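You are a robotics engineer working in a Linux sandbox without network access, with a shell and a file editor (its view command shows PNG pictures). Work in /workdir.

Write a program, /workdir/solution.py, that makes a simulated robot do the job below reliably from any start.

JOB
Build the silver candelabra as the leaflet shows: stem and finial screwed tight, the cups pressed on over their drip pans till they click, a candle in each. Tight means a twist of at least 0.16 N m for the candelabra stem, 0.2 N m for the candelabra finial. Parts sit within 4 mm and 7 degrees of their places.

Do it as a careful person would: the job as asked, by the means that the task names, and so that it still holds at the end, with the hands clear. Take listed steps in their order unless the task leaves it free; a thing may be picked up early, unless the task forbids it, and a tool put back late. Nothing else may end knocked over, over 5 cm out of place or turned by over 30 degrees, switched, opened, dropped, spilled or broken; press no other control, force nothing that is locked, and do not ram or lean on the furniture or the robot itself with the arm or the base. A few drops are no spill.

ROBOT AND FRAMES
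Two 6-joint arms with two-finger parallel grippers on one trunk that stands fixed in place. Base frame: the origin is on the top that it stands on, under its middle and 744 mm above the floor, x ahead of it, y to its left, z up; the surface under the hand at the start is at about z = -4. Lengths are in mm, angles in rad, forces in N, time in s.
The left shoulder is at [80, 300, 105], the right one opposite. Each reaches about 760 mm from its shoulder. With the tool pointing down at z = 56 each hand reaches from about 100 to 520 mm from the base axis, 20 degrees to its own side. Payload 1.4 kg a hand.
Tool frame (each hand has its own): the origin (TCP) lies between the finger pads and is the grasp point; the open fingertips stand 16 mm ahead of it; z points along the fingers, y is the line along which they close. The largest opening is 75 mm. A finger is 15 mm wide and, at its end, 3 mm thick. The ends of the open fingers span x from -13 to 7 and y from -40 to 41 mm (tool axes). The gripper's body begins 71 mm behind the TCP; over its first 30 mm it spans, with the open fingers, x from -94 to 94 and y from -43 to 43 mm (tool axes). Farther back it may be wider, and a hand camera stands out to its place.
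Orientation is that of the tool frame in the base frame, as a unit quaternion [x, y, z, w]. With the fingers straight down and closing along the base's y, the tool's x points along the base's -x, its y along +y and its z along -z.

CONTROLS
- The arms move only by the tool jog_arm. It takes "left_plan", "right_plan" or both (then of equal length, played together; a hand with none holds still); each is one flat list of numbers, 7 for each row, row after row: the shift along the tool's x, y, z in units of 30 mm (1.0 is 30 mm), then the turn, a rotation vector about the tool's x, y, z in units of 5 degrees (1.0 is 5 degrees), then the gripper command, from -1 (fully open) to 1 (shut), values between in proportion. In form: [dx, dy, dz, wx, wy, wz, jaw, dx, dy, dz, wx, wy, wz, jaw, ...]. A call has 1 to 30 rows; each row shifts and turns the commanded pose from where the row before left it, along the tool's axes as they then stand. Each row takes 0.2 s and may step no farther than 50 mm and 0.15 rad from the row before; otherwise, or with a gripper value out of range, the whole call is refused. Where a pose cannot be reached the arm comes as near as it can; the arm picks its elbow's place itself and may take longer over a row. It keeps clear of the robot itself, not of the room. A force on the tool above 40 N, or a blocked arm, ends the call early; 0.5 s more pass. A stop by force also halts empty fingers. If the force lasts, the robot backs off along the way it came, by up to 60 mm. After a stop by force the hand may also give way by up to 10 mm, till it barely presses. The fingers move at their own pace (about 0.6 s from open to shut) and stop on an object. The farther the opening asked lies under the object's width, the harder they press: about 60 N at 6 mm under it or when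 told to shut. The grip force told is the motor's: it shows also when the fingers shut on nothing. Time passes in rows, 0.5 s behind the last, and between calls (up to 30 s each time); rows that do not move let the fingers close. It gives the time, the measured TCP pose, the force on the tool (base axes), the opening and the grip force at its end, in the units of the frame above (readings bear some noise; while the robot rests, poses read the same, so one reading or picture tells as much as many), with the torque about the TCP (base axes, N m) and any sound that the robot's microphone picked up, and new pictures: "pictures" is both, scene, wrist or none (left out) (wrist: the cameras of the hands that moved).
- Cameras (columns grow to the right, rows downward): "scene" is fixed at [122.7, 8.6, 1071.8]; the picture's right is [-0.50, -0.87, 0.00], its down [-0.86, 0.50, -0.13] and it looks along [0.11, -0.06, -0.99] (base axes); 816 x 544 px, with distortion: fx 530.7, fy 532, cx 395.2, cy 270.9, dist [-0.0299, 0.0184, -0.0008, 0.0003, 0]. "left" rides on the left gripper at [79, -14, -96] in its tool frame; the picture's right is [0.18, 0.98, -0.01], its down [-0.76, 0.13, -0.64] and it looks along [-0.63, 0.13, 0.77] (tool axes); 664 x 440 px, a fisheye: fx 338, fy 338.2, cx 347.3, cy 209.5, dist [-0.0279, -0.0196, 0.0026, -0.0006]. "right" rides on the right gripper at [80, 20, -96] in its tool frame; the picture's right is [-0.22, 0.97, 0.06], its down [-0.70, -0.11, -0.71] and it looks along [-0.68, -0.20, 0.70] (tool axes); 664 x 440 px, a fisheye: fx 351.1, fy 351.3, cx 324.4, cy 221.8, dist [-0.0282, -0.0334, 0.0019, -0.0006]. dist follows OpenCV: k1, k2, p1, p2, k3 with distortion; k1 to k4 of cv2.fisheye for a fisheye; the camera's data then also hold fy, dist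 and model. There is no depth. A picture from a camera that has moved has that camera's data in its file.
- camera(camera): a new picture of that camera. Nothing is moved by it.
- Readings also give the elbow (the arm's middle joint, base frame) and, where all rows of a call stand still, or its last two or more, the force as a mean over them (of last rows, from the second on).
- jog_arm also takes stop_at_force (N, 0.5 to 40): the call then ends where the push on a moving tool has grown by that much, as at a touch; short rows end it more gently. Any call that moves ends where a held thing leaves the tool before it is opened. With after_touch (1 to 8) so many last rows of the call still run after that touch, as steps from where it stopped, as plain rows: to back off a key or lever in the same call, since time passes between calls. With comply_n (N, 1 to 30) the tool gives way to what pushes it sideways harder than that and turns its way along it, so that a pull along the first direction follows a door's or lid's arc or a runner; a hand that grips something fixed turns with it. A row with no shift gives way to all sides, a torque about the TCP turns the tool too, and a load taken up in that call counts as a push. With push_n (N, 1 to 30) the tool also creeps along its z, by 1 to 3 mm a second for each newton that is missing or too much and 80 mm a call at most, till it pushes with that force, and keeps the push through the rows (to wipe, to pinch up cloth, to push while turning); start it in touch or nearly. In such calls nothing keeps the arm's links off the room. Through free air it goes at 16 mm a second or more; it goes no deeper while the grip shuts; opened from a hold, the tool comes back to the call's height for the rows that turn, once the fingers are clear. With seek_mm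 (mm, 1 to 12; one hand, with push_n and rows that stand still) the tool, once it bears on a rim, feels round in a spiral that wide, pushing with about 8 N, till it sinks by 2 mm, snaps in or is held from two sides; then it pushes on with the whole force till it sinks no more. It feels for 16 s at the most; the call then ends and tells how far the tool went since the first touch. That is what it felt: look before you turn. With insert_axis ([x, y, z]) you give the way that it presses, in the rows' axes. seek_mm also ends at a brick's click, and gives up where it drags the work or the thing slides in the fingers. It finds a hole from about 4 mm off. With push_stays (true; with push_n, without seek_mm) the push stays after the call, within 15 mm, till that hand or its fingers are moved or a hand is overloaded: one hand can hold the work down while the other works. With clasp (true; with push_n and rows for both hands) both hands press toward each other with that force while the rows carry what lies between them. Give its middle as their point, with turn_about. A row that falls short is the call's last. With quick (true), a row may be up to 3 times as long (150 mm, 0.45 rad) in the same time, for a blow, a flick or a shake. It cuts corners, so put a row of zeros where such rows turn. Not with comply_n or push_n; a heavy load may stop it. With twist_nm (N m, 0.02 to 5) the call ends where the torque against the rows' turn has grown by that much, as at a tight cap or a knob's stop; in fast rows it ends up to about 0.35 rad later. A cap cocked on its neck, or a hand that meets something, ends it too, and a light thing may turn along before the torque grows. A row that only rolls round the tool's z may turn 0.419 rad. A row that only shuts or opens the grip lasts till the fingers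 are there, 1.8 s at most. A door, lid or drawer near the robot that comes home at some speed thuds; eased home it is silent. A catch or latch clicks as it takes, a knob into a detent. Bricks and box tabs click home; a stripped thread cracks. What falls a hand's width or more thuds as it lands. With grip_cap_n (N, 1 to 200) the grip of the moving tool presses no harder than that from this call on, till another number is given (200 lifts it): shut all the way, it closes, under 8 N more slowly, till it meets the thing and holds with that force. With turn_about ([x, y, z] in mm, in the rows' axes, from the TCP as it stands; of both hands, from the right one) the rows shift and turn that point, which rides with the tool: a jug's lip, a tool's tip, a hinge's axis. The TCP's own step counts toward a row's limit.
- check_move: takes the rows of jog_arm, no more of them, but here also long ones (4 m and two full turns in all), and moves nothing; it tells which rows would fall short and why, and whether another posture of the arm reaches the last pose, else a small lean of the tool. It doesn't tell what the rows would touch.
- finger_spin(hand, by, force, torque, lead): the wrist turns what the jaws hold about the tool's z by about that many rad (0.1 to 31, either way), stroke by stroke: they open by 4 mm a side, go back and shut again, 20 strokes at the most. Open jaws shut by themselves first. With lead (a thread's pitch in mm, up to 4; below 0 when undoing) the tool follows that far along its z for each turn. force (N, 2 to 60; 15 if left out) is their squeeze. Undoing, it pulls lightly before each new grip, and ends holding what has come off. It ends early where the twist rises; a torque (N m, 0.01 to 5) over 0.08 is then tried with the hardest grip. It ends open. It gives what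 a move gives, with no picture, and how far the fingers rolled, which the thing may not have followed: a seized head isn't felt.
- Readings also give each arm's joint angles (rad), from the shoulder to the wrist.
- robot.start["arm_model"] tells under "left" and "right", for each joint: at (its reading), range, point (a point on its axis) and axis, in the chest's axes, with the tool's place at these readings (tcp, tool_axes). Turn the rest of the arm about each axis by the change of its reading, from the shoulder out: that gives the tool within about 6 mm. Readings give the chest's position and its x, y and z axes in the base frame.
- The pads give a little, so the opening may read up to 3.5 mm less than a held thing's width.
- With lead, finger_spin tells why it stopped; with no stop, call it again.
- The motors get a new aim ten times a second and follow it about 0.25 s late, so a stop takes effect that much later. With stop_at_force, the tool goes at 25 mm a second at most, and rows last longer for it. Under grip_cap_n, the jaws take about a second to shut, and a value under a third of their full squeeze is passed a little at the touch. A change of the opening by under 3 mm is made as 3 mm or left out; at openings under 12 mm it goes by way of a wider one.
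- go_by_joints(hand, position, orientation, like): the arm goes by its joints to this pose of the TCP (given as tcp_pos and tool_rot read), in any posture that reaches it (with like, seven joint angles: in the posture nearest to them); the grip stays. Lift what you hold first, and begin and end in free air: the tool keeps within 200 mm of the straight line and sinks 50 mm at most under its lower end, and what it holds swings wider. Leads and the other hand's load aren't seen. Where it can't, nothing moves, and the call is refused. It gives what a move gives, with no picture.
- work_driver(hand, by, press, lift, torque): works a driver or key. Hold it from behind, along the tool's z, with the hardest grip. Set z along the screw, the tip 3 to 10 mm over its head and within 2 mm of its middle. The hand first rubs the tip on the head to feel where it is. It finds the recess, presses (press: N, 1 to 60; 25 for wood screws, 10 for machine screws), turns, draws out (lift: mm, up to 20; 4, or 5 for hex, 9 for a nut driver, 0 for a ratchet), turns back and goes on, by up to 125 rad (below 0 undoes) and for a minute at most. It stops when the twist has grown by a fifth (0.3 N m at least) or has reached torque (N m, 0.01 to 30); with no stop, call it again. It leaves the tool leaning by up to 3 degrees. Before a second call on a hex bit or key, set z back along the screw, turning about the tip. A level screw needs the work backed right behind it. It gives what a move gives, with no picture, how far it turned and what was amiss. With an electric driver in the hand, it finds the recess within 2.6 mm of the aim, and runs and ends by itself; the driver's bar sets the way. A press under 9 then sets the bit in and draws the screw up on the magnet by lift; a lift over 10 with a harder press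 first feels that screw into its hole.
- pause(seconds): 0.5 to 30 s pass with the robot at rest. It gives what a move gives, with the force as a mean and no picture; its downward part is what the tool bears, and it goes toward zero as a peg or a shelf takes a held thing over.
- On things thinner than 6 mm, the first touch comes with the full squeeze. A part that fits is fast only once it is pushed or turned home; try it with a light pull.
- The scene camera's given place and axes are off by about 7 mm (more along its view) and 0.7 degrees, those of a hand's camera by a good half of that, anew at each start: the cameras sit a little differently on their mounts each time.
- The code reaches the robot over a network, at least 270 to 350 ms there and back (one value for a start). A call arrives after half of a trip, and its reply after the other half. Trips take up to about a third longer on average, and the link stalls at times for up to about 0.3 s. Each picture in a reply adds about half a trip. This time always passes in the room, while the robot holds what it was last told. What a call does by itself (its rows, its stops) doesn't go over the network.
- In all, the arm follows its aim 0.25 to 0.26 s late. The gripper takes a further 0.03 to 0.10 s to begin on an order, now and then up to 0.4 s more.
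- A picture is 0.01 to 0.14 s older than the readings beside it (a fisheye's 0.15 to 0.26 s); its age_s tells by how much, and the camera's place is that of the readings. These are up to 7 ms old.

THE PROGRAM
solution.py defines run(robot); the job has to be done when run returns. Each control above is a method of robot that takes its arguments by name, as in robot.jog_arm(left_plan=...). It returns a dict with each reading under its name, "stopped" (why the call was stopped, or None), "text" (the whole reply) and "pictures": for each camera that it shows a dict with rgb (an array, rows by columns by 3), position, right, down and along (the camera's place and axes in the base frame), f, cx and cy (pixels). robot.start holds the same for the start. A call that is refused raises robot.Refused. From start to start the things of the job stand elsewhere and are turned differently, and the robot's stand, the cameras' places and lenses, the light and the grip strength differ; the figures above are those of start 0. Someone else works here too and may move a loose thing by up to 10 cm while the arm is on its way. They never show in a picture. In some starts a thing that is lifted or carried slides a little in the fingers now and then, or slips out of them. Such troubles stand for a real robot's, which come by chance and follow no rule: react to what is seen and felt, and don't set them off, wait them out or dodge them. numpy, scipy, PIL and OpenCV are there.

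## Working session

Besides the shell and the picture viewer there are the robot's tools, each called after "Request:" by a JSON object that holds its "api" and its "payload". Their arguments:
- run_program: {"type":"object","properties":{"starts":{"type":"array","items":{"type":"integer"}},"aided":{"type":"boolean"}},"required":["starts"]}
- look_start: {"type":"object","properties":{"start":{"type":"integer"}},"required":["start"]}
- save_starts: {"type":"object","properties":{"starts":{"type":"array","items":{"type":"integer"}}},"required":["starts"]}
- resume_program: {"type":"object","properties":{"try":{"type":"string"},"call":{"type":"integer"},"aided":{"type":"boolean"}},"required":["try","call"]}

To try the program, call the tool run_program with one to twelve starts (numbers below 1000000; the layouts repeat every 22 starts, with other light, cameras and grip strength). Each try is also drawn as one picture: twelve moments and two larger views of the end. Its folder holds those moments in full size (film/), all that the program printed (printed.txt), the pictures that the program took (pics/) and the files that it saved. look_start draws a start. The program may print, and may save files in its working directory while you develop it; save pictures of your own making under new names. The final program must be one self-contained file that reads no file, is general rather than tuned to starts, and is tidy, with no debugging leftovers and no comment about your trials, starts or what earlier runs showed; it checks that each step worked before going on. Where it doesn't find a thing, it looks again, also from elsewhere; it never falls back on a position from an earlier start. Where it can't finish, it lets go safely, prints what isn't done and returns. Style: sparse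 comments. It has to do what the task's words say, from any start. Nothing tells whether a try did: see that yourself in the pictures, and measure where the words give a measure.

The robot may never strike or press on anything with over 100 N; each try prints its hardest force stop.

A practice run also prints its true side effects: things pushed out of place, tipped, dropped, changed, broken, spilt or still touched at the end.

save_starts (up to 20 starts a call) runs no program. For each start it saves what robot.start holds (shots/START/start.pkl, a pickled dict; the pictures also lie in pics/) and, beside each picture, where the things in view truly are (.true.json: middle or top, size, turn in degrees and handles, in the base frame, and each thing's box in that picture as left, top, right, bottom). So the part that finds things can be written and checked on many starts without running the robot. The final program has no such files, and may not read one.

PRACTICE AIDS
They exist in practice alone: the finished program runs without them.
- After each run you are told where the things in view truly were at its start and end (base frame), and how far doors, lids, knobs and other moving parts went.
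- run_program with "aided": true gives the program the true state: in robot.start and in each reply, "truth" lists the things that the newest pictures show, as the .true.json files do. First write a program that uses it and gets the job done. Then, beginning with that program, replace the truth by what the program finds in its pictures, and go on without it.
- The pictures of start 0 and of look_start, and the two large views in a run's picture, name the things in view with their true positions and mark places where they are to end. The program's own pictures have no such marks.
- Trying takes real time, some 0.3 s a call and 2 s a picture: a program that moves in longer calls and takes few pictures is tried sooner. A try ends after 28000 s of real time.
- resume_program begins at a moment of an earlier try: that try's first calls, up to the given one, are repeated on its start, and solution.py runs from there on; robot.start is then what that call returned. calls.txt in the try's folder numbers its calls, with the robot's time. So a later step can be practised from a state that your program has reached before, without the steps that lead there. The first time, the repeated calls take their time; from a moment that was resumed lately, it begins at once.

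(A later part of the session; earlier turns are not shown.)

```bash
cd /workdir && ls && wc -l src/*.py
```

```text
dev
pics
runs
shots
solution.py
src
start0
tools_truth.py
   117 src/00_head.py
    71 src/10_arm.py
   156 src/20_shapes.py
    40 src/25_parts.py
   100 src/26_grasps.py
   113 src/28_view.py
   108 src/30_fit.py
   181 src/40_robot.py
   249 src/50_room.py
   109 src/55_calibration.py
   203 src/56_ground.py
   199 src/58_search.py
   356 src/70_hands.py
   427 src/80_joining.py
   409 src/90_planning.py
  2838 total
```

```bash
cd /workdir && cat src/58_search.py
```

```text
# ---------------------------------------------------------------- finding the parts

NEEDED = {"foot": 1, "candle": 4, "pan": 4, "hub": 1, "stem": 1, "arm": 4, "finial": 1, "cup": 4}
PLAIN = {"foot": 0.26, "candle": 0.42, "pan": 0.3, "hub": 0.18, "stem": 0.17, "arm": 0.2, "finial": 0.17, "cup": 0.18}
RESTS = {"foot": [0], "candle": [0, 90], "pan": [0, 180], "hub": [0], "stem": [0, 94], "arm": [0, 80, 100, -80, -100],
         "finial": [0, 87], "cup": [0, 77, 97, 180]}
END_FOR_END = turned(np.eye(4), about(1, np.pi), np.array([35, 0, 7]))
LEVELS = np.array([8, 15, 23, 34, 60])
PIXEL, TILE, SLIDE = 1.25, 44, 26
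SHIFTS = np.stack(np.meshgrid(*[np.arange(-22, 23, 2)] * 2, np.arange(-3, 19, 3), indexing="ij"), -1)


def lying(shape, R):
    """The pose, so turned, in which the shape touches the plane z = 0 with its middle over the origin."""
    return frame(R, -(R @ shape.centre) * [1, 1, 0] - (R[..., 2, :] @ shape.skin.T).min(-1)[..., None] * UP)


def core(kind):
    """Points well within a part's outline."""
    return SHAPES[kind].sparse * (1 if kind == "arm" else np.array([0.7, 0.7, 1]))


@functools.cache
def resting(kind):
    """The poses in which a part can rest over the origin, and the map cells that its bulk covers in each."""
    shape, poses = SHAPES[kind], []
    for angle in RESTS[kind]:
        count = 9 if kind == "hub" else int(shape.radius) if angle % 180 or kind == "arm" else 1
        R = about(2, np.arange(count) * 2 * np.pi / (36 if kind == "hub" else count)) @ about(0, angle * DEG)
        poses += list(lying(shape, R))
    bulk = core(kind)[np.linspace(0, len(shape.sparse) - 1, 40).astype(int)]
    return np.array(poses), np.round(apply(np.array(poses), bulk)[..., :2] / STEP).astype(int)


@functools.lru_cache(3000)
def outline(kind, direction):
    shape = SHAPES[kind]
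    P, T, w = shape.edges(shape.centre + 350 * unit(direction), 2)
    some = np.linspace(0, len(P) - 1, min(len(P), 90)).astype(int)
    return np.float32([P[some], P[some] + T[some]]), np.float32(w[some] / w[some].sum())


class Glimpse:
    """A view's edges around a point, sorted by direction, so that outlines can be slid over them."""

    def __init__(self, view, centre):
        self.eye, self.centre, self.half = view.eye, centre, 68 + SLIDE
        z = unit(centre - view.eye)
        x = unit(np.cross(view.pose[:3, 1], z))
        self.axes, steps = np.array([x, np.cross(z, x), z]), np.arange(-self.half, self.half + 1)[:, None] * PIXEL
        uv, flat = view.project(centre + steps * x + steps[:, None] * self.axes[1]), copy.copy(view)
        flat.rgb, flat.valid, flat.edges = sample(view.rgb, uv), sample(view.usable(), uv), None
        energy, a, b, _ = np.moveaxis(flat.tensor(), -1, 0)
        layers = []
        for angle in np.arange(8) * np.pi / 8:
            aligned = a * np.float32(np.cos(2 * angle)) + b * np.float32(np.sin(2 * angle))
            g, step = (np.maximum(energy + aligned, 0) / 2) ** 0.75, np.round([np.sin(angle), np.cos(angle)]).astype(int)
            peak = (g >= np.roll(g, step, (0, 1))) & (g >= np.roll(g, -step, (0, 1)))
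            layer = cv2.dilate(peak * np.clip(aligned / (energy + 1e-9), 0, 1) ** 3 * g / (g + 0.7), None)
            layers.append(blur(layer, 0.8) - 0.7 * blur(layer, 5))
        self.windows = np.lib.stride_tricks.sliding_window_view(np.array(layers), (2 * SLIDE + 1,) * 2, (1, 2))
        self.shifts = np.clip(self.pixels(centre + SHIFTS).round().astype(int) + SLIDE, 0, 2 * SLIDE) @ [1, 2 * SLIDE + 1]

    def pixels(self, P):
        X = (P - self.eye) @ self.axes.T
        return X[..., :2] / X[..., 2:] * (norm(self.centre - self.eye) / PIXEL)

    def support(self, kind, pose):
        """How well the part's outline meets edges, for each of the shifts."""
        ends, w = outline(kind, tuple(np.round(-7 * self.axes[2] @ pose[:3, :3])))
        at, ahead = self.pixels(apply(pose, ends))
        direction = (np.round(heading(ahead - at) * 8 / np.pi).astype(int) + 4) % 8
        u, v = np.clip(at.round().astype(int) + self.half - SLIDE, 0, 2 * (self.half - SLIDE)).T
        return (w @ self.windows[direction, v, u].reshape(len(w), -1))[self.shifts]


def guesses(views, table, maps, tiles, kinds):
    """For each kind, likely poses with their support, best first."""
    found, reach = {kind: [] for kind in kinds}, len(SHIFTS) // 2
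    windows = np.lib.stride_tricks.sliding_window_view(np.pad(maps, [(60, 60), (60, 60), (0, 0)]), SHIFTS.shape[:2], (0, 1))
    for rank, cell in enumerate(tiles):
        origin, glimpses = np.r_[from_map(cell), table], None
        for kind in kinds:
            (poses, bulk), best = resting(kind), []
            rows, cols = np.moveaxis(bulk + cell + 60 - reach, -1, 0)
            cover = windows[rows, cols, int(kind == "candle")].mean(1)
            tops = cover.max((1, 2))
            for k in np.argsort(-tops)[:min(60, (tops > 0.75).sum())]:
                glimpses = glimpses or [Glimpse(v, origin + 20 * UP) for v in best_views(views, origin + 15 * UP, 4)]
                pose = shifted(poses[k], origin)
                score = sum((g.support(kind, pose) for g in glimpses), 0 * SHIFTS[..., 0]) / (len(glimpses) + 1)
                score += 0.5 * np.minimum(cover[k, ..., None] - 0.9, 0) - rank / 4000
                best.append((score.max(), shifted(pose, SHIFTS.reshape(-1, 3)[score.argmax()])))
            found[kind] += sorted(best, key=lambda b: -b[0])[:2]
    return {kind: sorted(found[kind], key=lambda b: -b[0]) for kind in kinds}


def peaks(image, least, count):
    """Map cells whose tiles cover the highest parts of the image."""
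    image, cells, half = image.copy(), [], TILE // STEP // 2
    while len(cells) < count and image.max() > least:
        cells.append(np.array(np.unravel_index(image.argmax(), image.shape)))
        i, j = np.maximum(cells[-1], half)
        image[i - half:i + half + 1, j - half:j + half + 1] = 0
    return cells


def gaps(part, other):
    return other.shape.distance(apply(inv(other.pose) @ part.pose, part.shape.sparse))


def lustre(view, P):
    """Polished silver shows more edges than what is around it, and is bright somewhere. Under 0 it is doubtful."""
    uv, energy, light = view.project(P[None]), view.tensor()[..., 0], tones(view)[..., 0]
    busy, around = energy / (energy + norm(P[0] - view.eye) / 135), view.valid > 0
    shine = np.percentile(sample(light, uv), 97) - np.median(light[around])
    return 2.4 * (sample(busy, uv).mean() - busy[around].mean() - 0.32) + 2.5 * min(shine + 0.12, 0)


def overlap(part, others):
    """Whether the part would lie within one of the others."""
    return any(np.clip(2 - gaps(a, b), 0, 6).mean() > 0.4 for p in others for a, b in ((part, p), (p, part))
               if norm(p.centre - part.centre) < p.shape.radius + part.shape.radius)


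class Chart:
    """Views of the table, and what they agree on at each height over it."""

    def __init__(self, ground, views, bodies=()):
        self.ground, self.views, self.bodies = ground, [], bodies
        self.sums = np.zeros((len(LEVELS), *ground.top.shape, 4), np.float32)
        for view in views:
            self.add(view)

    def add(self, view):
        self.views.append(view)
        things = self.ground.things(view, self.bodies)
        for total, z in zip(self.sums, LEVELS):
            flat, w = flatten(view, things, self.ground.table + z)
            total += flat * w[..., None]

    def maps(self):
        best = 0
        for total in self.sums:
            best = np.maximum(best, total[..., :3] / (total[..., 3:] - total[..., 1:2] * np.float32([0.8, 0, 0.8]) + 0.05))
        return best

    def merit(self, part, others):
        """Fits the part to the views; from about 1 on it is plainly there."""
        near = [v.around(part.centre, part.shape.radius + 35) for v in best_views(self.views, part.centre, 5)]
        others = [p for p in others if gaps(part, p).min() < 60 or p.placed]
        bodies = [p.body for p in others]
        part.pose, score = fit(near, *part.body, freedom(3, 7), bodies, stages=(2.0, 1.2, 0.9, 0.8), thin=2)
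        P = apply(part.pose, part.shape.sparse)
        inner = apply(part.pose, core(part.kind))
        shown = [(v, inner[(sample(v.valid, v.project(inner[None]))[0] > 0) & ~concealed(P, v.eye, bodies)]) for v in near]
        counts = [len(points) for _, points in shown]
        if sum(counts) == 0:
            return 0.0
        silver = sum(len(points) * lustre(v, points) for v, points in shown if len(points)) / sum(counts)
        bonus = 0 if part.kind in ("foot", "pan", "candle") else min(silver, 0.22)
        gap = np.min([P[:, 2] - self.ground.table] + [gaps(part, p) for p in others])
        racked = part.kind in ("candle", "arm", "pan") and tilt(part.pose) < 0.3
        misfit = max(gap - 5, 0 if racked else -3 - gap, 0)
        return score / PLAIN[part.kind] * min(1, sum(counts) / len(P) / 2.4) ** 0.5 + bonus - 0.08 * misfit

    def glints(self, known, doubt):
        """Where silver may lie that is not known yet."""
        taken = footprint([p for p in known if p not in self.ground.trays + self.ground.mats], 10)
        return blur(self.maps()[..., ::2].sum(-1) / 1.8 * ~taken, 3) - doubt

    def search(self, wanted, known, doubt, count=100):
        """Finds up to so many parts of each kind, large ones first. Also returns the near misses."""
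        found, unsure, maps = [], [], self.maps()
        there = np.clip((np.dstack([maps[..., ::2].max(-1), maps[..., 1]]) - 0.14) / 0.22, 0, 1)
        for kinds in (["foot"], ["candle"], ["pan", "hub", "stem", "arm", "finial", "cup"]):
            promise = (blur(there[..., 0], 16) - 0.5 * blur(there[..., 0], 45) - doubt - footprint(known, 50) if kinds == ["foot"] else
                       blur(maps[..., 1], 2) - doubt if kinds == ["candle"] else self.glints(known + found, doubt))
            tiles = peaks(promise, 0.14, count if len(kinds) > 1 else 25)
            for kind, options in guesses(self.views, self.ground.table, there, tiles, [k for k in kinds if wanted.get(k)]).items():
                tried = []
                for k, part in enumerate(Part(kind, pose) for _, pose in options):
                    if any(norm(apply(part.pose - pose, part.shape.box)).max() < 5 for _, pose in options[:k]):
                        continue
                    sure = [p for p in known + found if p.kind in NEEDED] + [p for merit, p in tried if merit > 1.25]
                    if len(tried) < 5 * wanted[kind] + 6 and not overlap(part, sure):
                        merit = self.merit(part, known + found)
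                        if kind == "arm" and 0.6 < merit < 1.3:
                            twin = Part(kind, part.pose @ END_FOR_END)
                            merit, part = max((merit, part), (self.merit(twin, known + found), twin), key=first)
                        tried.append((merit - doubt[map_cell(part.centre)] / 2, part))
                for merit, part in sorted(tried, key=lambda t: -t[0]):
                    part.merit = merit
                    if merit > 0.7 and not overlap(part, [p for p in known + found if p.kind in NEEDED]):
                        enough = sum(p.kind == kind for p in found) == wanted[kind]
                        (found if merit > 1 and not enough else unsure).append(part)
        return found, unsure
```

```bash
cd /workdir && cat src/00_head.py src/25_parts.py && cat dev/ev.py dev/cups.py
```

```text
"""Builds the candelabra: stem, hub, finial, arms, drip pans, cups, candles."""
import contextlib
import copy
import functools
import itertools

import cv2
import numpy as np
from scipy import ndimage
from scipy.optimize import lsq_linear
from scipy.spatial import ConvexHull
from scipy.spatial.distance import cdist
from scipy.spatial.transform import Rotation

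DEG = np.pi / 180
UP = np.array([0.0, 0.0, 1.0])
SIDE = {"left": -1.0, "right": 1.0}


class Failed(Exception):
    """A step did not work out."""


class Blocked(Failed):
    """An arm cannot go where it was to."""


class Lost(Failed):
    """A part is not where it was thought to be."""

    def __init__(self, part, where):
        super().__init__(f"the {part.kind} is gone")
        self.part, self.where = part, where


class Stuck(Exception):
    """The job cannot be finished."""


# ---------------------------------------------------------------- geometry

def first(option):
    return option[0]


def unit(v):
    v = np.asarray(v, float)
    return v / (np.linalg.norm(v, axis=-1, keepdims=True) + 1e-12)


def norm(v):
    return np.linalg.norm(v, axis=-1)


def rotation(v):
    return Rotation.from_rotvec(v).as_matrix()


def rotvec(R):
    return Rotation.from_matrix(R).as_rotvec()


def about(axis, angle):
    """Rotation matrices about the x, y or z axis (0, 1, 2)."""
    angle = np.asarray(angle, float)
    i, j = (axis + 1) % 3, (axis + 2) % 3
    R = np.zeros(angle.shape + (3, 3))
    R[..., axis, axis] = 1
    R[..., i, i] = R[..., j, j] = np.cos(angle)
    R[..., j, i] = np.sin(angle)
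    R[..., i, j] = -R[..., j, i]
    return R


def frame(R=np.eye(3), p=(0, 0, 0)):
    R, p = np.asarray(R, float), np.asarray(p, float)
    T = np.zeros(np.broadcast_shapes(R.shape[:-2], p.shape[:-1]) + (4, 4))
    T[..., :3, :3], T[..., :3, 3], T[..., 3, 3] = R, p, 1
    return T


def inv(T):
    R = np.swapaxes(T[..., :3, :3], -1, -2)
    return frame(R, -(R @ T[..., :3, 3:])[..., 0])


def apply(T, P):
    P = np.asarray(P, float)
    if P.ndim == 1:
        return T[..., :3, :3] @ P + T[..., :3, 3]
    return P @ np.swapaxes(T[..., :3, :3], -1, -2) + T[..., None, :3, 3]


def shifted(T, v):
    return frame(p=v) @ T


def turned(T, R, centre):
    return frame(R, centre - R @ centre) @ T


def between(a, b):
    """The smallest rotation that takes direction a to direction b."""
    c = np.cross(a, b)
    return rotation(unit(c) * np.arctan2(norm(c), np.dot(a, b)))


def tilt(T):
    return np.arccos(np.clip(T[..., 2, 2], -1, 1))


def heading(v):
    return np.arctan2(v[..., 1], v[..., 0])


def wrap(a, period=2 * np.pi):
    return (a + period / 2) % period - period / 2


def hub_outline():
    quarter = np.vstack([[[28, -7.4], [28, 7.4]], arc(14.2, 31.4, 58.6, 4)])
    turns = [about(2, k * np.pi / 2)[:2, :2].T for k in range(4)]
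    holes = [square(3.9, SOCKET_RADIUS)[::-1] @ t for t in turns]
    return [np.vstack([quarter @ t for t in turns]), arc(7, 345, 0, 24), *holes]


def pegs(xs, y, top):
    return [lathe([(0, 8), (3.5, 8), (3.5, top), (0, top)], x, y, 4) for x in xs]


SOCKET_RADIUS, ARM_SPAN = 20.5, 75.0
SHAPES = {
    "foot": Shape(lathe([(0, 0), (69.5, 0), (69, 6.9), (64, 10), (57.5, 15.1), (34.5, 20.2), (21, 29), (17, 34),
                         (3.5, 34), (3.5, 46.5), (2.5, 47.5), (0, 47.5)], step=2)),
    "stem": Shape(lathe([(3.8, 12), (3.8, 0), (16, 0), (16, 14), (10.3, 22), (14.2, 34), (14.2, 56), (9, 70.8),
                         (12.4, 79), (12.4, 85), (6.6, 85), (6.6, 103.7), (3.5, 103.7), (3.5, 117.5), (2.5, 118.5),
                         (0, 118.5)])),
    "hub": Shape(prism(hub_outline(), 0, 22)),
    "finial": Shape(lathe([(3.8, 12), (3.8, 0), (11.1, 0), (11.1, 13.7), (7.3, 20), (13.2, 33), (13.2, 45.7),
                           (4.2, 56.2), (5.3, 62.4), (0, 68.5)])),
    "arm": Shape(prism([square(3.5)], -19.8, 1), prism([square(5.7)], 0, 6.1),
                 tube([(0, 4), (3, 16.6), (11, 22.8), (22, 20.8), (30.6, 9.2), (42.2, -5), (55.8, -9.1),
                       (68.4, -4.1), (ARM_SPAN, 5.6), (ARM_SPAN, 15)], 3.6),
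                 lathe([(0, 12.7), (3.6, 12.7), (10.9, 20.4), (10.9, 23.5), (3.6, 23.5), (3.6, 38.7), (3, 39.7),
                        (0, 39.7)], ARM_SPAN)),
    "pan": Shape(lathe([(4.2, 2.3), (4.2, 0), (10, 0), (26, 5.3), (26, 11.4), (24.7, 11.4), (24.7, 5.7), (10, 2.3),
                        (4.2, 2.3), (4.2, 2.2)])),
    "cup": Shape(lathe([(0, 0), (9.4, 0), (9.3, 3.6), (8.1, 6.6), (8.4, 11), (13.5, 17.2), (13.5, 35.1), (14.1, 38),
                        (11.4, 38), (10.5, 36), (10.5, 20), (0, 20)])),
    "candle": Shape(lathe([(0, 0), (10, 0), (10, 82), (2.5, 94), (0.8, 94), (0.8, 102), (0, 102)])),
    "pan tray": Shape(slab(324, -114, 114, 0, 8), slab(274, -93, -59, 8, 26), *pegs((-120, -40, 40, 120), 0, 16)),
    "arm tray": Shape(slab(324, -114, 114, 0, 8), slab(260, 30, 39, 8, 18), slab(260, 79, 99, 8, 28),
                      *pegs((-112, 112), -70, 16)),
    "plate": Shape(slab(84, -114, 114, 0, 22)),
    "mast": Shape(lathe([(0, 0), (57, 0), (57, 20), (30, 40), (0, 40)], step=8),
                  lathe([(0, 0), (50, 0), (50, 700), (0, 700)], -20, step=8)),
}
# offline explore on all recorded sweeps: ev.py 0|1
exec(open('/workdir/dev/lib.py').read());exec(open('/workdir/dev/cups.py').read())
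_s=Chart.search
def search(*a): R[:]=_s(*a);return R
Chart.search=search;R=[]
for r,s in WORLDS[int(sys.argv[1])::2]:
    t=time.time();H,Vs=swept(r,s);H.explore();T=truths(s);real=lambda p:any(k==p.kind and norm(p.centre[:2]-c)<26 for k,c in T)
    f=lambda p:'%s%s%.2f'%(p.kind[:3],p.centre[:2].round().astype(int),p.merit)
    print(s,'%.0fs'%(time.time()-t),'low',*[f(p) for p in R[0] if real(p) and p.merit<1.15],'FALSE'*any(not real(p) for p in R[0]),*[f(p) for p in R[0] if not real(p)],'| miss',*['%s%s'%(k,c.round()) for k,c in T if not any(k==p.kind and norm(p.centre[:2]-c)<26 for p in R[0])],'| near',*[f(p) for p in R[1] if p.merit>.95 and not real(p)],flush=True)
    pickle.dump([(p.kind,p.pose,p.merit) for p in R[0]],open(f'/workdir/dev/cal/P{s}.pkl','wb'))
CUPS={0:[(402,-422),(244,28),(185,-119),(227,-53)],1:[(342,-149),(523,-497),(724,-594),(302,-764)],2:[(210,-469),(218,-366),(286,-400),(482,-114)],3:[(70,-98),(252,-138),(489,-462),(145,-317)],
4:[(250,-346),(314,-467),(231,-163),(150,-136)],5:[(318,-470),(265,-410),(511,-171),(481,-69)],6:[(306,-648),(245,-328),(519,-505),(289,-385)],7:[(335,-446),(576,-502),(709,-512),(499,-171)],
8:[(440,-187),(369,-543),(98,-72),(221,-227)],9:[(5,-507),(401,-668),(336,-389),(408,-429)],10:[(183,-524),(331,-516),(424,-516),(507,-390)],11:[(170,-382),(352,-220),(90,-140),(374,-405)],
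12:[(290,-614),(477,-634),(177,-504),(658,-490)],13:[(504,-316),(383,-519),(263,-290),(148,-388)],14:[(295,-327),(250,55),(299,-139),(509,-222)],15:[(165,-510),(595,-444),(392,-459),(379,-577)],
16:[(327,-680),(227,-339),(102,-507),(257,-541)],17:[(103,-529),(161,-649),(506,-498),(441,-637)],18:[(113,-425),(413,-345),(490,-238),(211,-375)],19:[(350,-644),(12,-567),(480,-561),(409,-527)],
20:[(415,-457),(488,-483),(263,-747),(263,-815)],21:[(249,-290),(397,-542),(166,-239),(482,-662)]}
WORLDS=[(23+(s>11),s) for s in range(22)]+[(32,22),(32,25),(32,26),(32,28),(32,30),(32,33),(32,36),(32,37),(34,49),(34,53),(35,66),(35,69),(35,73),(35,78),(35,81),(35,82),(35,85),(35,86)]
def truths(s):
    W=pickle.load(open(f'/workdir/dev/cal/W{s%22}.pkl','rb'))
    return [(k,apply(p,SHAPES[k].centre)[:2]) for k,p in W['parts'] if k!='cup']+[('cup',np.array(c,float)) for c in CUPS[s%22]]
def swept(r,s):
    """Builder whose sweep gives the recorded views"""
    class Rb: start=pickle.load(open(f'/workdir/shots/{s%22}/start.pkl','rb'))
    H=Builder(Rb());Vs=[]
    for f in sorted(glob.glob('/workdir/runs/%03d_start%d/v*.pkl'%(r,s))):
        if r>24 and int(f[-8:-4])>103: break
        v=loadview(f);v.arm=[a for a in H.arms if a.name==v.d['arm']][0];v.arm.mount=v.d['mount'];v.joints=[v.d['q'],v.d['q2']];v.openings=[v.d['opening'],v.d['o2']];v.clutter=robot_in(v);v.d=None;Vs.append(v)
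    H.sweep=lambda:Vs;H.seek=lambda *a:None
    return H,Vs
```

```bash
cd /workdir && cat src/70_hands.py
```

```text
# ---------------------------------------------------------------- looking round

LOOKOUTS = ((-0.1, 1.75, 1.44, 2.1, -1.88), (0.12, 1.27, 1.35, 1.05, 1.95),
            (-0.3, 1.66, 1.43, 1.44, 0.15), (0.1, 1.35, 1.43, 1.25, -0.7))
SWEEP = {"left": np.linspace(1.2, -0.8, 12), "right": np.linspace(1.2, -1.5, 16)}


class Eyes:
    def __init__(self, robot):
        self.arms = [Arm(name, robot) for name in SIDE]
        self.arms[0].other, self.arms[1].other = self.arms[::-1]
        self.room, self.ground, self.doubt, self.hints = Room(self.arms), None, None, []

    def look(self, arm):
        arm.send([], 1, pictures="wrist")
        view = View(arm.reply["pictures"][arm.name])
        view.arm, view.pose = arm, arm.pose() @ arm.mount
        view.joints, view.openings = [arm.joints(), arm.other.joints()], [arm.opening, arm.other.opening]
        view.clutter = robot_in(view)
        return view

    def move(self, arm, q):
        arm.correct(-arm.correction)
        for tried in range(3):
            if not arm.aim_known:
                arm.settle()
            path = []
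            try:
                path = arm.rows_through(self.room.route(arm, q, tried))
                arm.bias *= np.exp(-2 * norm(q - arm.joints()))
                arm.follow(path, rest=0)
                arm.settle()
                return arm.learn(q)
            except Blocked:
                if path:
                    arm.back_out(path)
                if tried == 2:
                    raise

    def reach(self, arm, tool):
        arm.correct(-arm.correction)
        self.move(arm, arm.inverse(tool))

    def park(self, arm):
        arm.next_postures = arm.other.next_postures = []
        if np.abs(arm.joints() - PARKED).max() > 0.1:
            self.move(arm, PARKED)
        if arm.part is None and arm.jaw != 14:
            arm.grip(14, 200)

    def sweep(self):
        views = []
        for arm in self.arms:
            self.park(arm)
        for arm in self.arms:
            for k, turn in enumerate(SWEEP[arm.name]):
                q = np.r_[turn, LOOKOUTS[k % 4]]
                if self.room.clearance(arm, q[None], arm.opening, now=True)[0] > 1.5:
                    with contextlib.suppress(Blocked):
                        self.move(arm, q)
                        views.append(self.look(arm))
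            self.park(arm)
        return views

    def peek(self, point, count=2, near=200, steep=0.9):
        """Views of a point from near by, from above and from different sides."""
        views = []

        def rate(eyes):
            way = unit(eyes - point)
            alike = sum(np.maximum(0.6 - norm(way - unit(v.eye - point)), 0) for v in views)
            blocked = self.room.sight(point, eyes, self.room.parts + self.room.fixtures) < 8
            return norm(eyes - point) / 150 + 4 * np.maximum(np.abs(steep - way[:, 2]) - 0.1, 0) + 4 * alike + 2 * blocked

        for _ in range(count):
            options = []
            for arm in self.arms:
                if norm(point - arm.base) < 950:
                    Q, _, cost = self.room.viewpoints(arm, point, rate, near, near + 260, now=False)
                    options += [(c, arm, q) for c, q in zip(cost[:1], Q)]
            if options:
                _, arm, q = min(options, key=first)
                with contextlib.suppress(Blocked):
                    self.park(arm.other)
                    self.move(arm, q)
                    views.append(self.ground.register(self.look(arm)))
        return views

    def built(self):
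        return [p for p in self.room.parts if p.placed]

    def resting_on(self, host):
        direct = [p for p in self.built() if p.seat and p.seat.host is host]
        return direct + [p for part in direct for p in self.resting_on(part)]

    def missing(self):
        return {kind: count - sum(p.kind == kind for p in self.room.parts) for kind, count in NEEDED.items()}

    def explore(self):
        room, views = self.room, self.sweep()
        self.ground = ground = Ground(self.arms, views, calibrate(self.arms, views))
        spots = table_grid(STEP, 0)[..., :2]
        from_arms, from_trays = (np.min([norm(spots - p[:2]) for p in points], 0) for points in (
            [a.base for a in self.arms], [np.array([300, -150]), *(p.centre for p in ground.trays)]))
        self.doubt = np.float32(0.4 * grown(ground.covered([], 190), -10) + 0.3 * footprint(ground.mats, -20) + ~grown(ground.top, 20)
                                + np.maximum(from_arms - 620, 0) / 600 + np.maximum(from_trays - 380, 0) / 400)
        room.fixtures, chart = ground.fixtures, Chart(ground, views)
        room.parts, unsure = chart.search(NEEDED, room.fixtures, self.doubt)
        room.set_map(ground.table, ground.heights(room.parts + unsure))
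        self.seek(chart, [p.centre for p in unsure if self.missing()[p.kind]], self.doubt, 14)
        room.set_map(ground.table, ground.heights(room.parts))

    def seek(self, chart, hints, doubt, patience):
        """Has a closer look at the likeliest spots till nothing is missing."""
        room, spots = self.room, table_grid(STEP, 0)[..., :2]
        seen, chart.bodies = np.zeros(doubt.shape, bool), [p.body for p in room.parts if p.top > room.table + 60]
        for _ in range(patience):
            if not any(self.missing().values()):
                break
            hints = [h for h in hints if not seen[map_cell(h)] and all(norm(h - p.centre) > 20 for p in room.parts)]
            promise = chart.glints(room.parts + room.fixtures, doubt) + 0.35 * np.exp(-blur(chart.sums[1, ..., 3], 8) / 0.3)
            spot = hints.pop(0)[:2] if hints else spots.reshape(-1, 2)[np.argmax(promise - 2 * seen - (spots[..., 0] < -30))]
            for view in self.peek(np.r_[spot, room.table + 15]):
                chart.add(view)
            away = norm(spots - spot)
            seen |= away < 60
            room.parts += chart.search(self.missing(), room.parts + room.fixtures, np.minimum(doubt, 0.1) + (away > 130), 14)[0]

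    def examine(self, part):
        """Has a closer look at a loose part."""
        chart, part.examined = Chart(self.ground, []), True
        chart.views = self.peek(part.centre, 3)
        if chart.views and chart.merit(part, [p for p in self.room.parts + self.room.fixtures if p is not part]) < 0.95:
            raise Lost(part, part.centre)

    def find_again(self, where):
        """Looks for what is missing: round that point, then all over the table."""
        room, chart = self.room, Chart(self.ground, [], [p.body for p in self.room.parts if p.placed])
        for view in self.peek(np.r_[where[:2], room.table + 15], 3, 270):
            chart.add(view)
        doubt = self.doubt + np.maximum(norm(table_grid(STEP, 0)[..., :2] - where[:2]) - 130, 0) / 500
        for patience in (2, 12):
            found, unsure = chart.search(self.missing(), room.parts + room.fixtures, doubt, 40)
            room.parts += found
            hints, self.hints = self.hints + unsure, [p for p in unsure if p.merit > 1.1]
            self.seek(chart, [p.centre for p in hints if self.missing()[p.kind]], doubt, patience)
            if patience == 12 or not any(self.missing().values()):
                return
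            doubt = self.doubt
            for view in self.sweep():
                chart.add(self.ground.register(view))


# ---------------------------------------------------------------- handling parts

SLIPS = np.array([(0, 15, 0), (0, 32, 0), (0, 52, 0), (18, 0, 0), (0, 0, 18), (13, 0, 13), (13, 0, -13)])


class Hands(Eyes):
    def neighbours(self, *parts):
        return [p.body for p in self.room.parts + self.room.fixtures if p not in parts and gaps(parts[0], p).min() < 120]

    def finger_room(self, tools, opening):
        finger = FINGER_POINTS + [0, opening / 2, 0]
        points = apply(tools, np.vstack([finger, finger * [1, -1, 1]]))
        return self.room.distance(points, 10, self.room.parts + self.room.fixtures).min(-1)

    def close_in(self, arm, tool, wedging, thin):
        """Puts the open fingers round the part.

        A thin part is safe in them only if they go on till they touch what it lies on.
        When wedging, the lower finger is pressed on the table and the other does the closing."""
        slide, goal = 1.2 * wedge(tool) * wedging, shifted(tool, wedge(tool) * wedging)
        if thin:
            deeper = self.finger_room(goal @ frame(p=np.arange(0, 4, 0.5)[:, None] * UP), arm.jaw) > 0.2
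            goal = goal @ frame(p=(1.5 + 0.5 * np.cumprod(deeper).sum()) * UP)
        start = shifted(goal, 0.4 * norm(slide) * UP - slide)
        near = start @ frame(p=-22 * UP)
        arm.follow(arm.line(near, 8) + arm.line(start, 6, near), rest=1)
        arm.trim(start, 10 * UP, (2, 2, 1.5, 3, 3, 3), 2)
        if norm(slide) > 1:
            touches = self.finger_room(shifted(goal, -3 * UP)[None], arm.jaw)[0] < 0
            arm.follow(arm.towards(straight(start, goal, 4)), np.arange(1, 5) * touches, 16 * UP)

    def take_hold(self, arm, part, grasp):
        grasps, free = GRASPS[part.kind], freedom(4, 2.5)
        if arm.other.part is not part:
            free = freedom([3.5, 3.5, 1.2], [1.5, 1.5, 4])
            self.park(arm.other)
        arm.jaw = grasps.opening[grasp[0]]
        self.reach(arm, part.pose @ grasps.poses[grasp] @ BACK)
        view = self.look(arm)
        pose, score = fit([view], *part.body, free, self.neighbours(part))
        if score < 0.8 * PLAIN[part.kind]:
            raise Lost(part, part.centre)
        arm.correct(part.centre - apply(pose, part.shape.centre))
        part.pose = shifted(pose, arm.correction)
        self.close_in(arm, part.pose @ grasps.poses[grasp], lies(part.pose) and not grasps.proper[grasp[0]], part.kind == "arm")
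        arm.grip(0, grasps.force, rest=3)
        if not 0.85 * grasps.width[grasp[0]] - 2 < arm.opening < grasps.width[grasp[0]] + 5:
            self.let_go(arm, grasps.opening[grasp[0]])
            raise Lost(part, part.centre)
        arm.part, arm.hold, arm.width = part, inv(arm.pose()) @ part.pose, arm.opening
        arm.hold[1, 3] -= apply(arm.hold, grasps.poses[grasp][:3, 3])[1]

    def pick(self, arm, part, grasp):
        self.take_hold(arm, part, grasp)
        tool, lift = arm.pose(), lift_for(part)
        lifted = shifted(tool, lift * UP)
        arm.follow(arm.line(lifted, 7) + (arm.line(tool @ BACK, 12, lifted) if lift < 20 else []))
        if arm.pose()[2, 3] < lifted[2, 3] - 22 and not self.work_loose(arm):
            self.let_go(arm)
            raise Failed(f"the {part.kind} sticks")
        self.find_hold(arm, [self.look(arm)], 2)

    def meeting(self, arm, goal):
        """The best way to pass the held part to the other hand: its cost, this arm's posture and the other's grasp."""
        room, taker, grasps, count = self.room, arm.other, GRASPS[arm.part.kind], 4000
        holds = arm.hold @ grasps.poses[grasps.proper]
        cost = goal[grasps.proper, None] + passing_cost(arm, np.eye(4), holds, arm.opening)
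        choices = np.unravel_index(np.argsort(cost, None)[:40], cost.shape)
        Q = room.rng.uniform([0.2, 0, 1.9, -0.5, 0.7, -1.85], [1.4, 0, 1.9, 1.2, 2.45, 1.85], (count, 6))
        given = frame(arm.forward(Q)[:, :3, :3], room.rng.uniform([130, -400, 70], [500, 400, 330], (count, 3)))
        given = given[strain(arm.inverse(given @ BACK)) < 2, None]
        taken = given @ holds[choices]
        postures = [np.broadcast_to(a.inverse(tool @ back), (len(given), 40, 6))
                    for back in (np.eye(4), BACK) for a, tool in ((arm, given), (taker, taken))]
        others = [p for p in room.parts if p is not arm.part]
        cost = cost[choices] + sum(map(strain, postures)) + given[..., 2, 3] / 200
        cost += crowding(room.distance(given[..., :3, 3], 100, others) / 40) + crowding((lowest(taken, 20) - room.table) / 15)
        best = np.unravel_index(np.argsort(cost, None)[:min(200, (cost < np.inf).sum())], cost.shape)
        if not len(best[0]):
            return np.inf, None, None
        cost = cost[best] + sum(crowding(room.clearance(a, q[best], arm.opening + 12, others) - 1) for a, q in zip([arm, taker] * 2, postures))
        (mine, radii), (theirs, _) = arm_balls(arm, postures[0][best]), arm_balls(taker, postures[1][best])
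        cost += crowding((norm(mine[:, :, None] - theirs[:, None]) - radii[:, None] - radii).min((1, 2)) / 8 - 3)
        k = cost.argmin()
        return cost[k], postures[0][best][k], tuple(c[best[1][k]] for c in choices)

    def hand_over(self, arm, posture, grasp):
        part, taker = arm.part, arm.other
        part.moves += 1
        self.move(arm, posture)
        self.find_hold(arm, [self.look(arm)])
        try:
            self.take_hold(taker, part, grasp)
        except Lost:
            raise Failed(f"the other hand misses the {part.kind}") from None
        self.let_go(arm)
        self.park(arm)
        self.find_hold(taker, [self.look(taker)], 2)

    def rock(self, arm, pose, tip, step, angle, push):
        """Pushes the held part down from that pose by a step, while it circles about its tip."""
        t, point = np.linspace(0, 1, 13 if angle else 5)[1:, None], apply(arm.hold, tip)
        circle = np.c_[np.cos(3 * np.pi * t), np.sin(3 * np.pi * t), 0 * t] * np.minimum(1, 7.5 * t * (1 - t))
        poses = pose @ frame(rotation(circle * angle * DEG), tip - step * t * UP) @ frame(p=-tip)
        arm.follow(arm.towards(poses @ inv(arm.hold), point), np.interp(t[:, 0], [0, 0.5], np.resize(push, 2)), point, 1)

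    def hold_down(self, arm, tray, near):
        """Presses the fingertips on the tray close to that point."""
        room, count, tip = self.room, 1500, 16 * UP
        spots = apply(tray.pose, room.rng.uniform([-145, -100, 8], [145, 100, 8], (count, 3)))
        Q = room.rng.uniform([0, 0.2, 1.5, 0.9, 1.1, -1.8], [0, 0.2, 1.5, 2, 2.05, 1.8], (count, 6))
        Q[:, 0] = arm.side * heading(near - arm.base)
        tools = frame(arm.forward(Q)[:, :3, :3], spots + 20 * UP) @ frame(p=-tip)
        Q = arm.inverse(tools)
        cost = norm(spots - near) / 60 + strain(Q) + 8 * (1 + tools[:, 2, 2])
        best = [k for k in np.argsort(cost)[:400] if cost[k] < 99 and room.clearance(arm, Q[k, None], arm.opening, now=True)[0] > 3]
        if not best:
            raise Blocked("no hand can hold the tray")
        self.move(arm, Q[best[0]])
        path = arm.line(shifted(tools[best[0]], -24 * UP), 4)
        arm.follow(path + path[-1:] * 8, np.r_[np.zeros(len(path)), np.linspace(3, 26, 8)], tip)

    def work_loose(self, arm):
        """Rocks and pulls a part that sticks, while the other hand holds its tray down. Tells if it came."""
        part, helper, free = arm.part, arm.other, False
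        with contextlib.suppress(Blocked):
            self.rock(arm, part.pose, 0 * UP, 0, 0, 0)
            for tray in [t for t in self.ground.trays if gaps(part, t).min() < 5]:
                self.hold_down(helper, tray, part.centre)
            for pull in range(3, 28, 3):
                if not free:
                    self.rock(arm, part.pose, 0 * UP, -1, 4, (3 - pull, -pull))
                    free = (arm.pose() @ arm.hold - part.pose)[2, 3] > 15 + pull / 2
                    self.report(arm, None, f"pull {pull}")
        arm.settle()
        arm.follow(arm.line(shifted(arm.pose(), 15 * free * UP), 5))
        helper.settle()
        helper.follow(helper.line(shifted(helper.pose(), 30 * UP), 6))
        self.park(helper)
        return free

    def find_hold(self, arm, views, doubt=1.0):
        """Sees how the part sits between the fingers; if it may have slid, tries more widely."""
        part, tool = arm.part, arm.pose()

        def attempt(hold, doubt, handicap):
            free = doubt * freedom([1.2, 0.6, 1.2], np.array([1.2, 2, 1.2]), tool[:3, :3])
            if len(views) > 1:
                free = np.c_[free, np.r_[2.5 * unit(tool[:3, 3] - views[0].eye), 0, 0, 0]]
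            pose, score = fit(views, part.shape, tool @ hold, free, [p.body for p in self.built()], apply(inv(hold), 8 * UP))
            return score / (handicap + (norm(difference(tool @ arm.hold, pose)[3:]) / 1.3) ** 2), inv(tool) @ pose

        score, hold = attempt(arm.hold, min(doubt, 0.7) if part.kind == "pan" else doubt, 1)
        turns = SLIPS if part.kind == "arm" else SLIPS[:3]
        for size in (DEG, DEG / 2) if score < 0.32 else ():
            score, hold = max((score, hold), *(attempt(turned(hold, rotation(size * turn), 8 * UP), 3, 1.1)
                                               for turn in [0 * UP, *turns, *-turns]), key=first)
        if score > 0.6 * PLAIN[part.kind]:
            arm.hold = hold
        part.pose = tool @ arm.hold

    def let_go(self, arm, opening=None):
        opening = opening or arm.opening + (10 if arm.opening < 12 else 16)
        arm.part = None
        arm.relax()
        arm.grip(opening)
        arm.follow(arm.line(arm.pose() @ BACK, 9))

    def turn_for(self, arm, pose, lift=30 * UP, extra=lambda tools: 0, roughly=False):
        """Picks, of the part's equal turns, the one in which the arm best brings it to that pose."""
        count = GRASPS[arm.part.kind].poses.shape[1]
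        holds = frame(about(2, np.arange(count) * 2 * np.pi / count)) @ inv(arm.hold)
        cost = hold_costs(self.room, arm, arm.part, pose, lift, holds=holds[None], roughly=roughly)[0] + extra(pose @ holds)
        arm.hold = inv(holds[cost.argmin()])
        return cost.min()

    def put_down(self, arm, pose):
        part, rests = arm.part, resting(arm.part.kind)[0][:, 2, :3]
        topples = (norm(rests - pose[2, :3]) if part.kind == "arm" else abs(np.arccos(rests[:, 2]) - tilt(pose))).min() > 0.4
        part.moves += 1
        self.reach(arm, shifted(pose, 30 * UP) @ inv(arm.hold))
        self.find_hold(arm, [self.look(arm)])
        tool = pose @ inv(arm.hold)
        arm.follow(arm.line(shifted(tool, 7 * UP), 6))
        arm.trim(shifted(tool, 7 * UP), tolerance=(6, 6, 3, 2, 2, 2), tries=2)
        path = arm.line(shifted(arm.pose(), (tool[2, 3] - 2 - arm.pose()[2, 3]) * UP), 2.5)
        arm.follow(path, np.linspace(0, 1 + part.weight, len(path)))
        part.pose = shifted(pose, (arm.pose() - tool)[:3, 3] * [1, 1, 0])
        self.let_go(arm)
        if topples:
            with contextlib.suppress(Blocked):
                arm.follow(arm.line(arm.pose() @ BACK, 9))
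        else:
            pose, score = fit([self.look(arm)], *part.body, freedom([5, 5, 1], [2, 2, 8]), self.neighbours(part))
            part.pose = shifted(pose, (self.room.table - apply(pose, part.shape.sparse)[:, 2].min()) * UP)
        if topples or score < PLAIN[part.kind]:
            self.room.parts.remove(part)
            known = len(self.room.parts)
            self.find_again(part.centre)
            for found in self.room.parts[known:]:
                found.moves = part.moves
```

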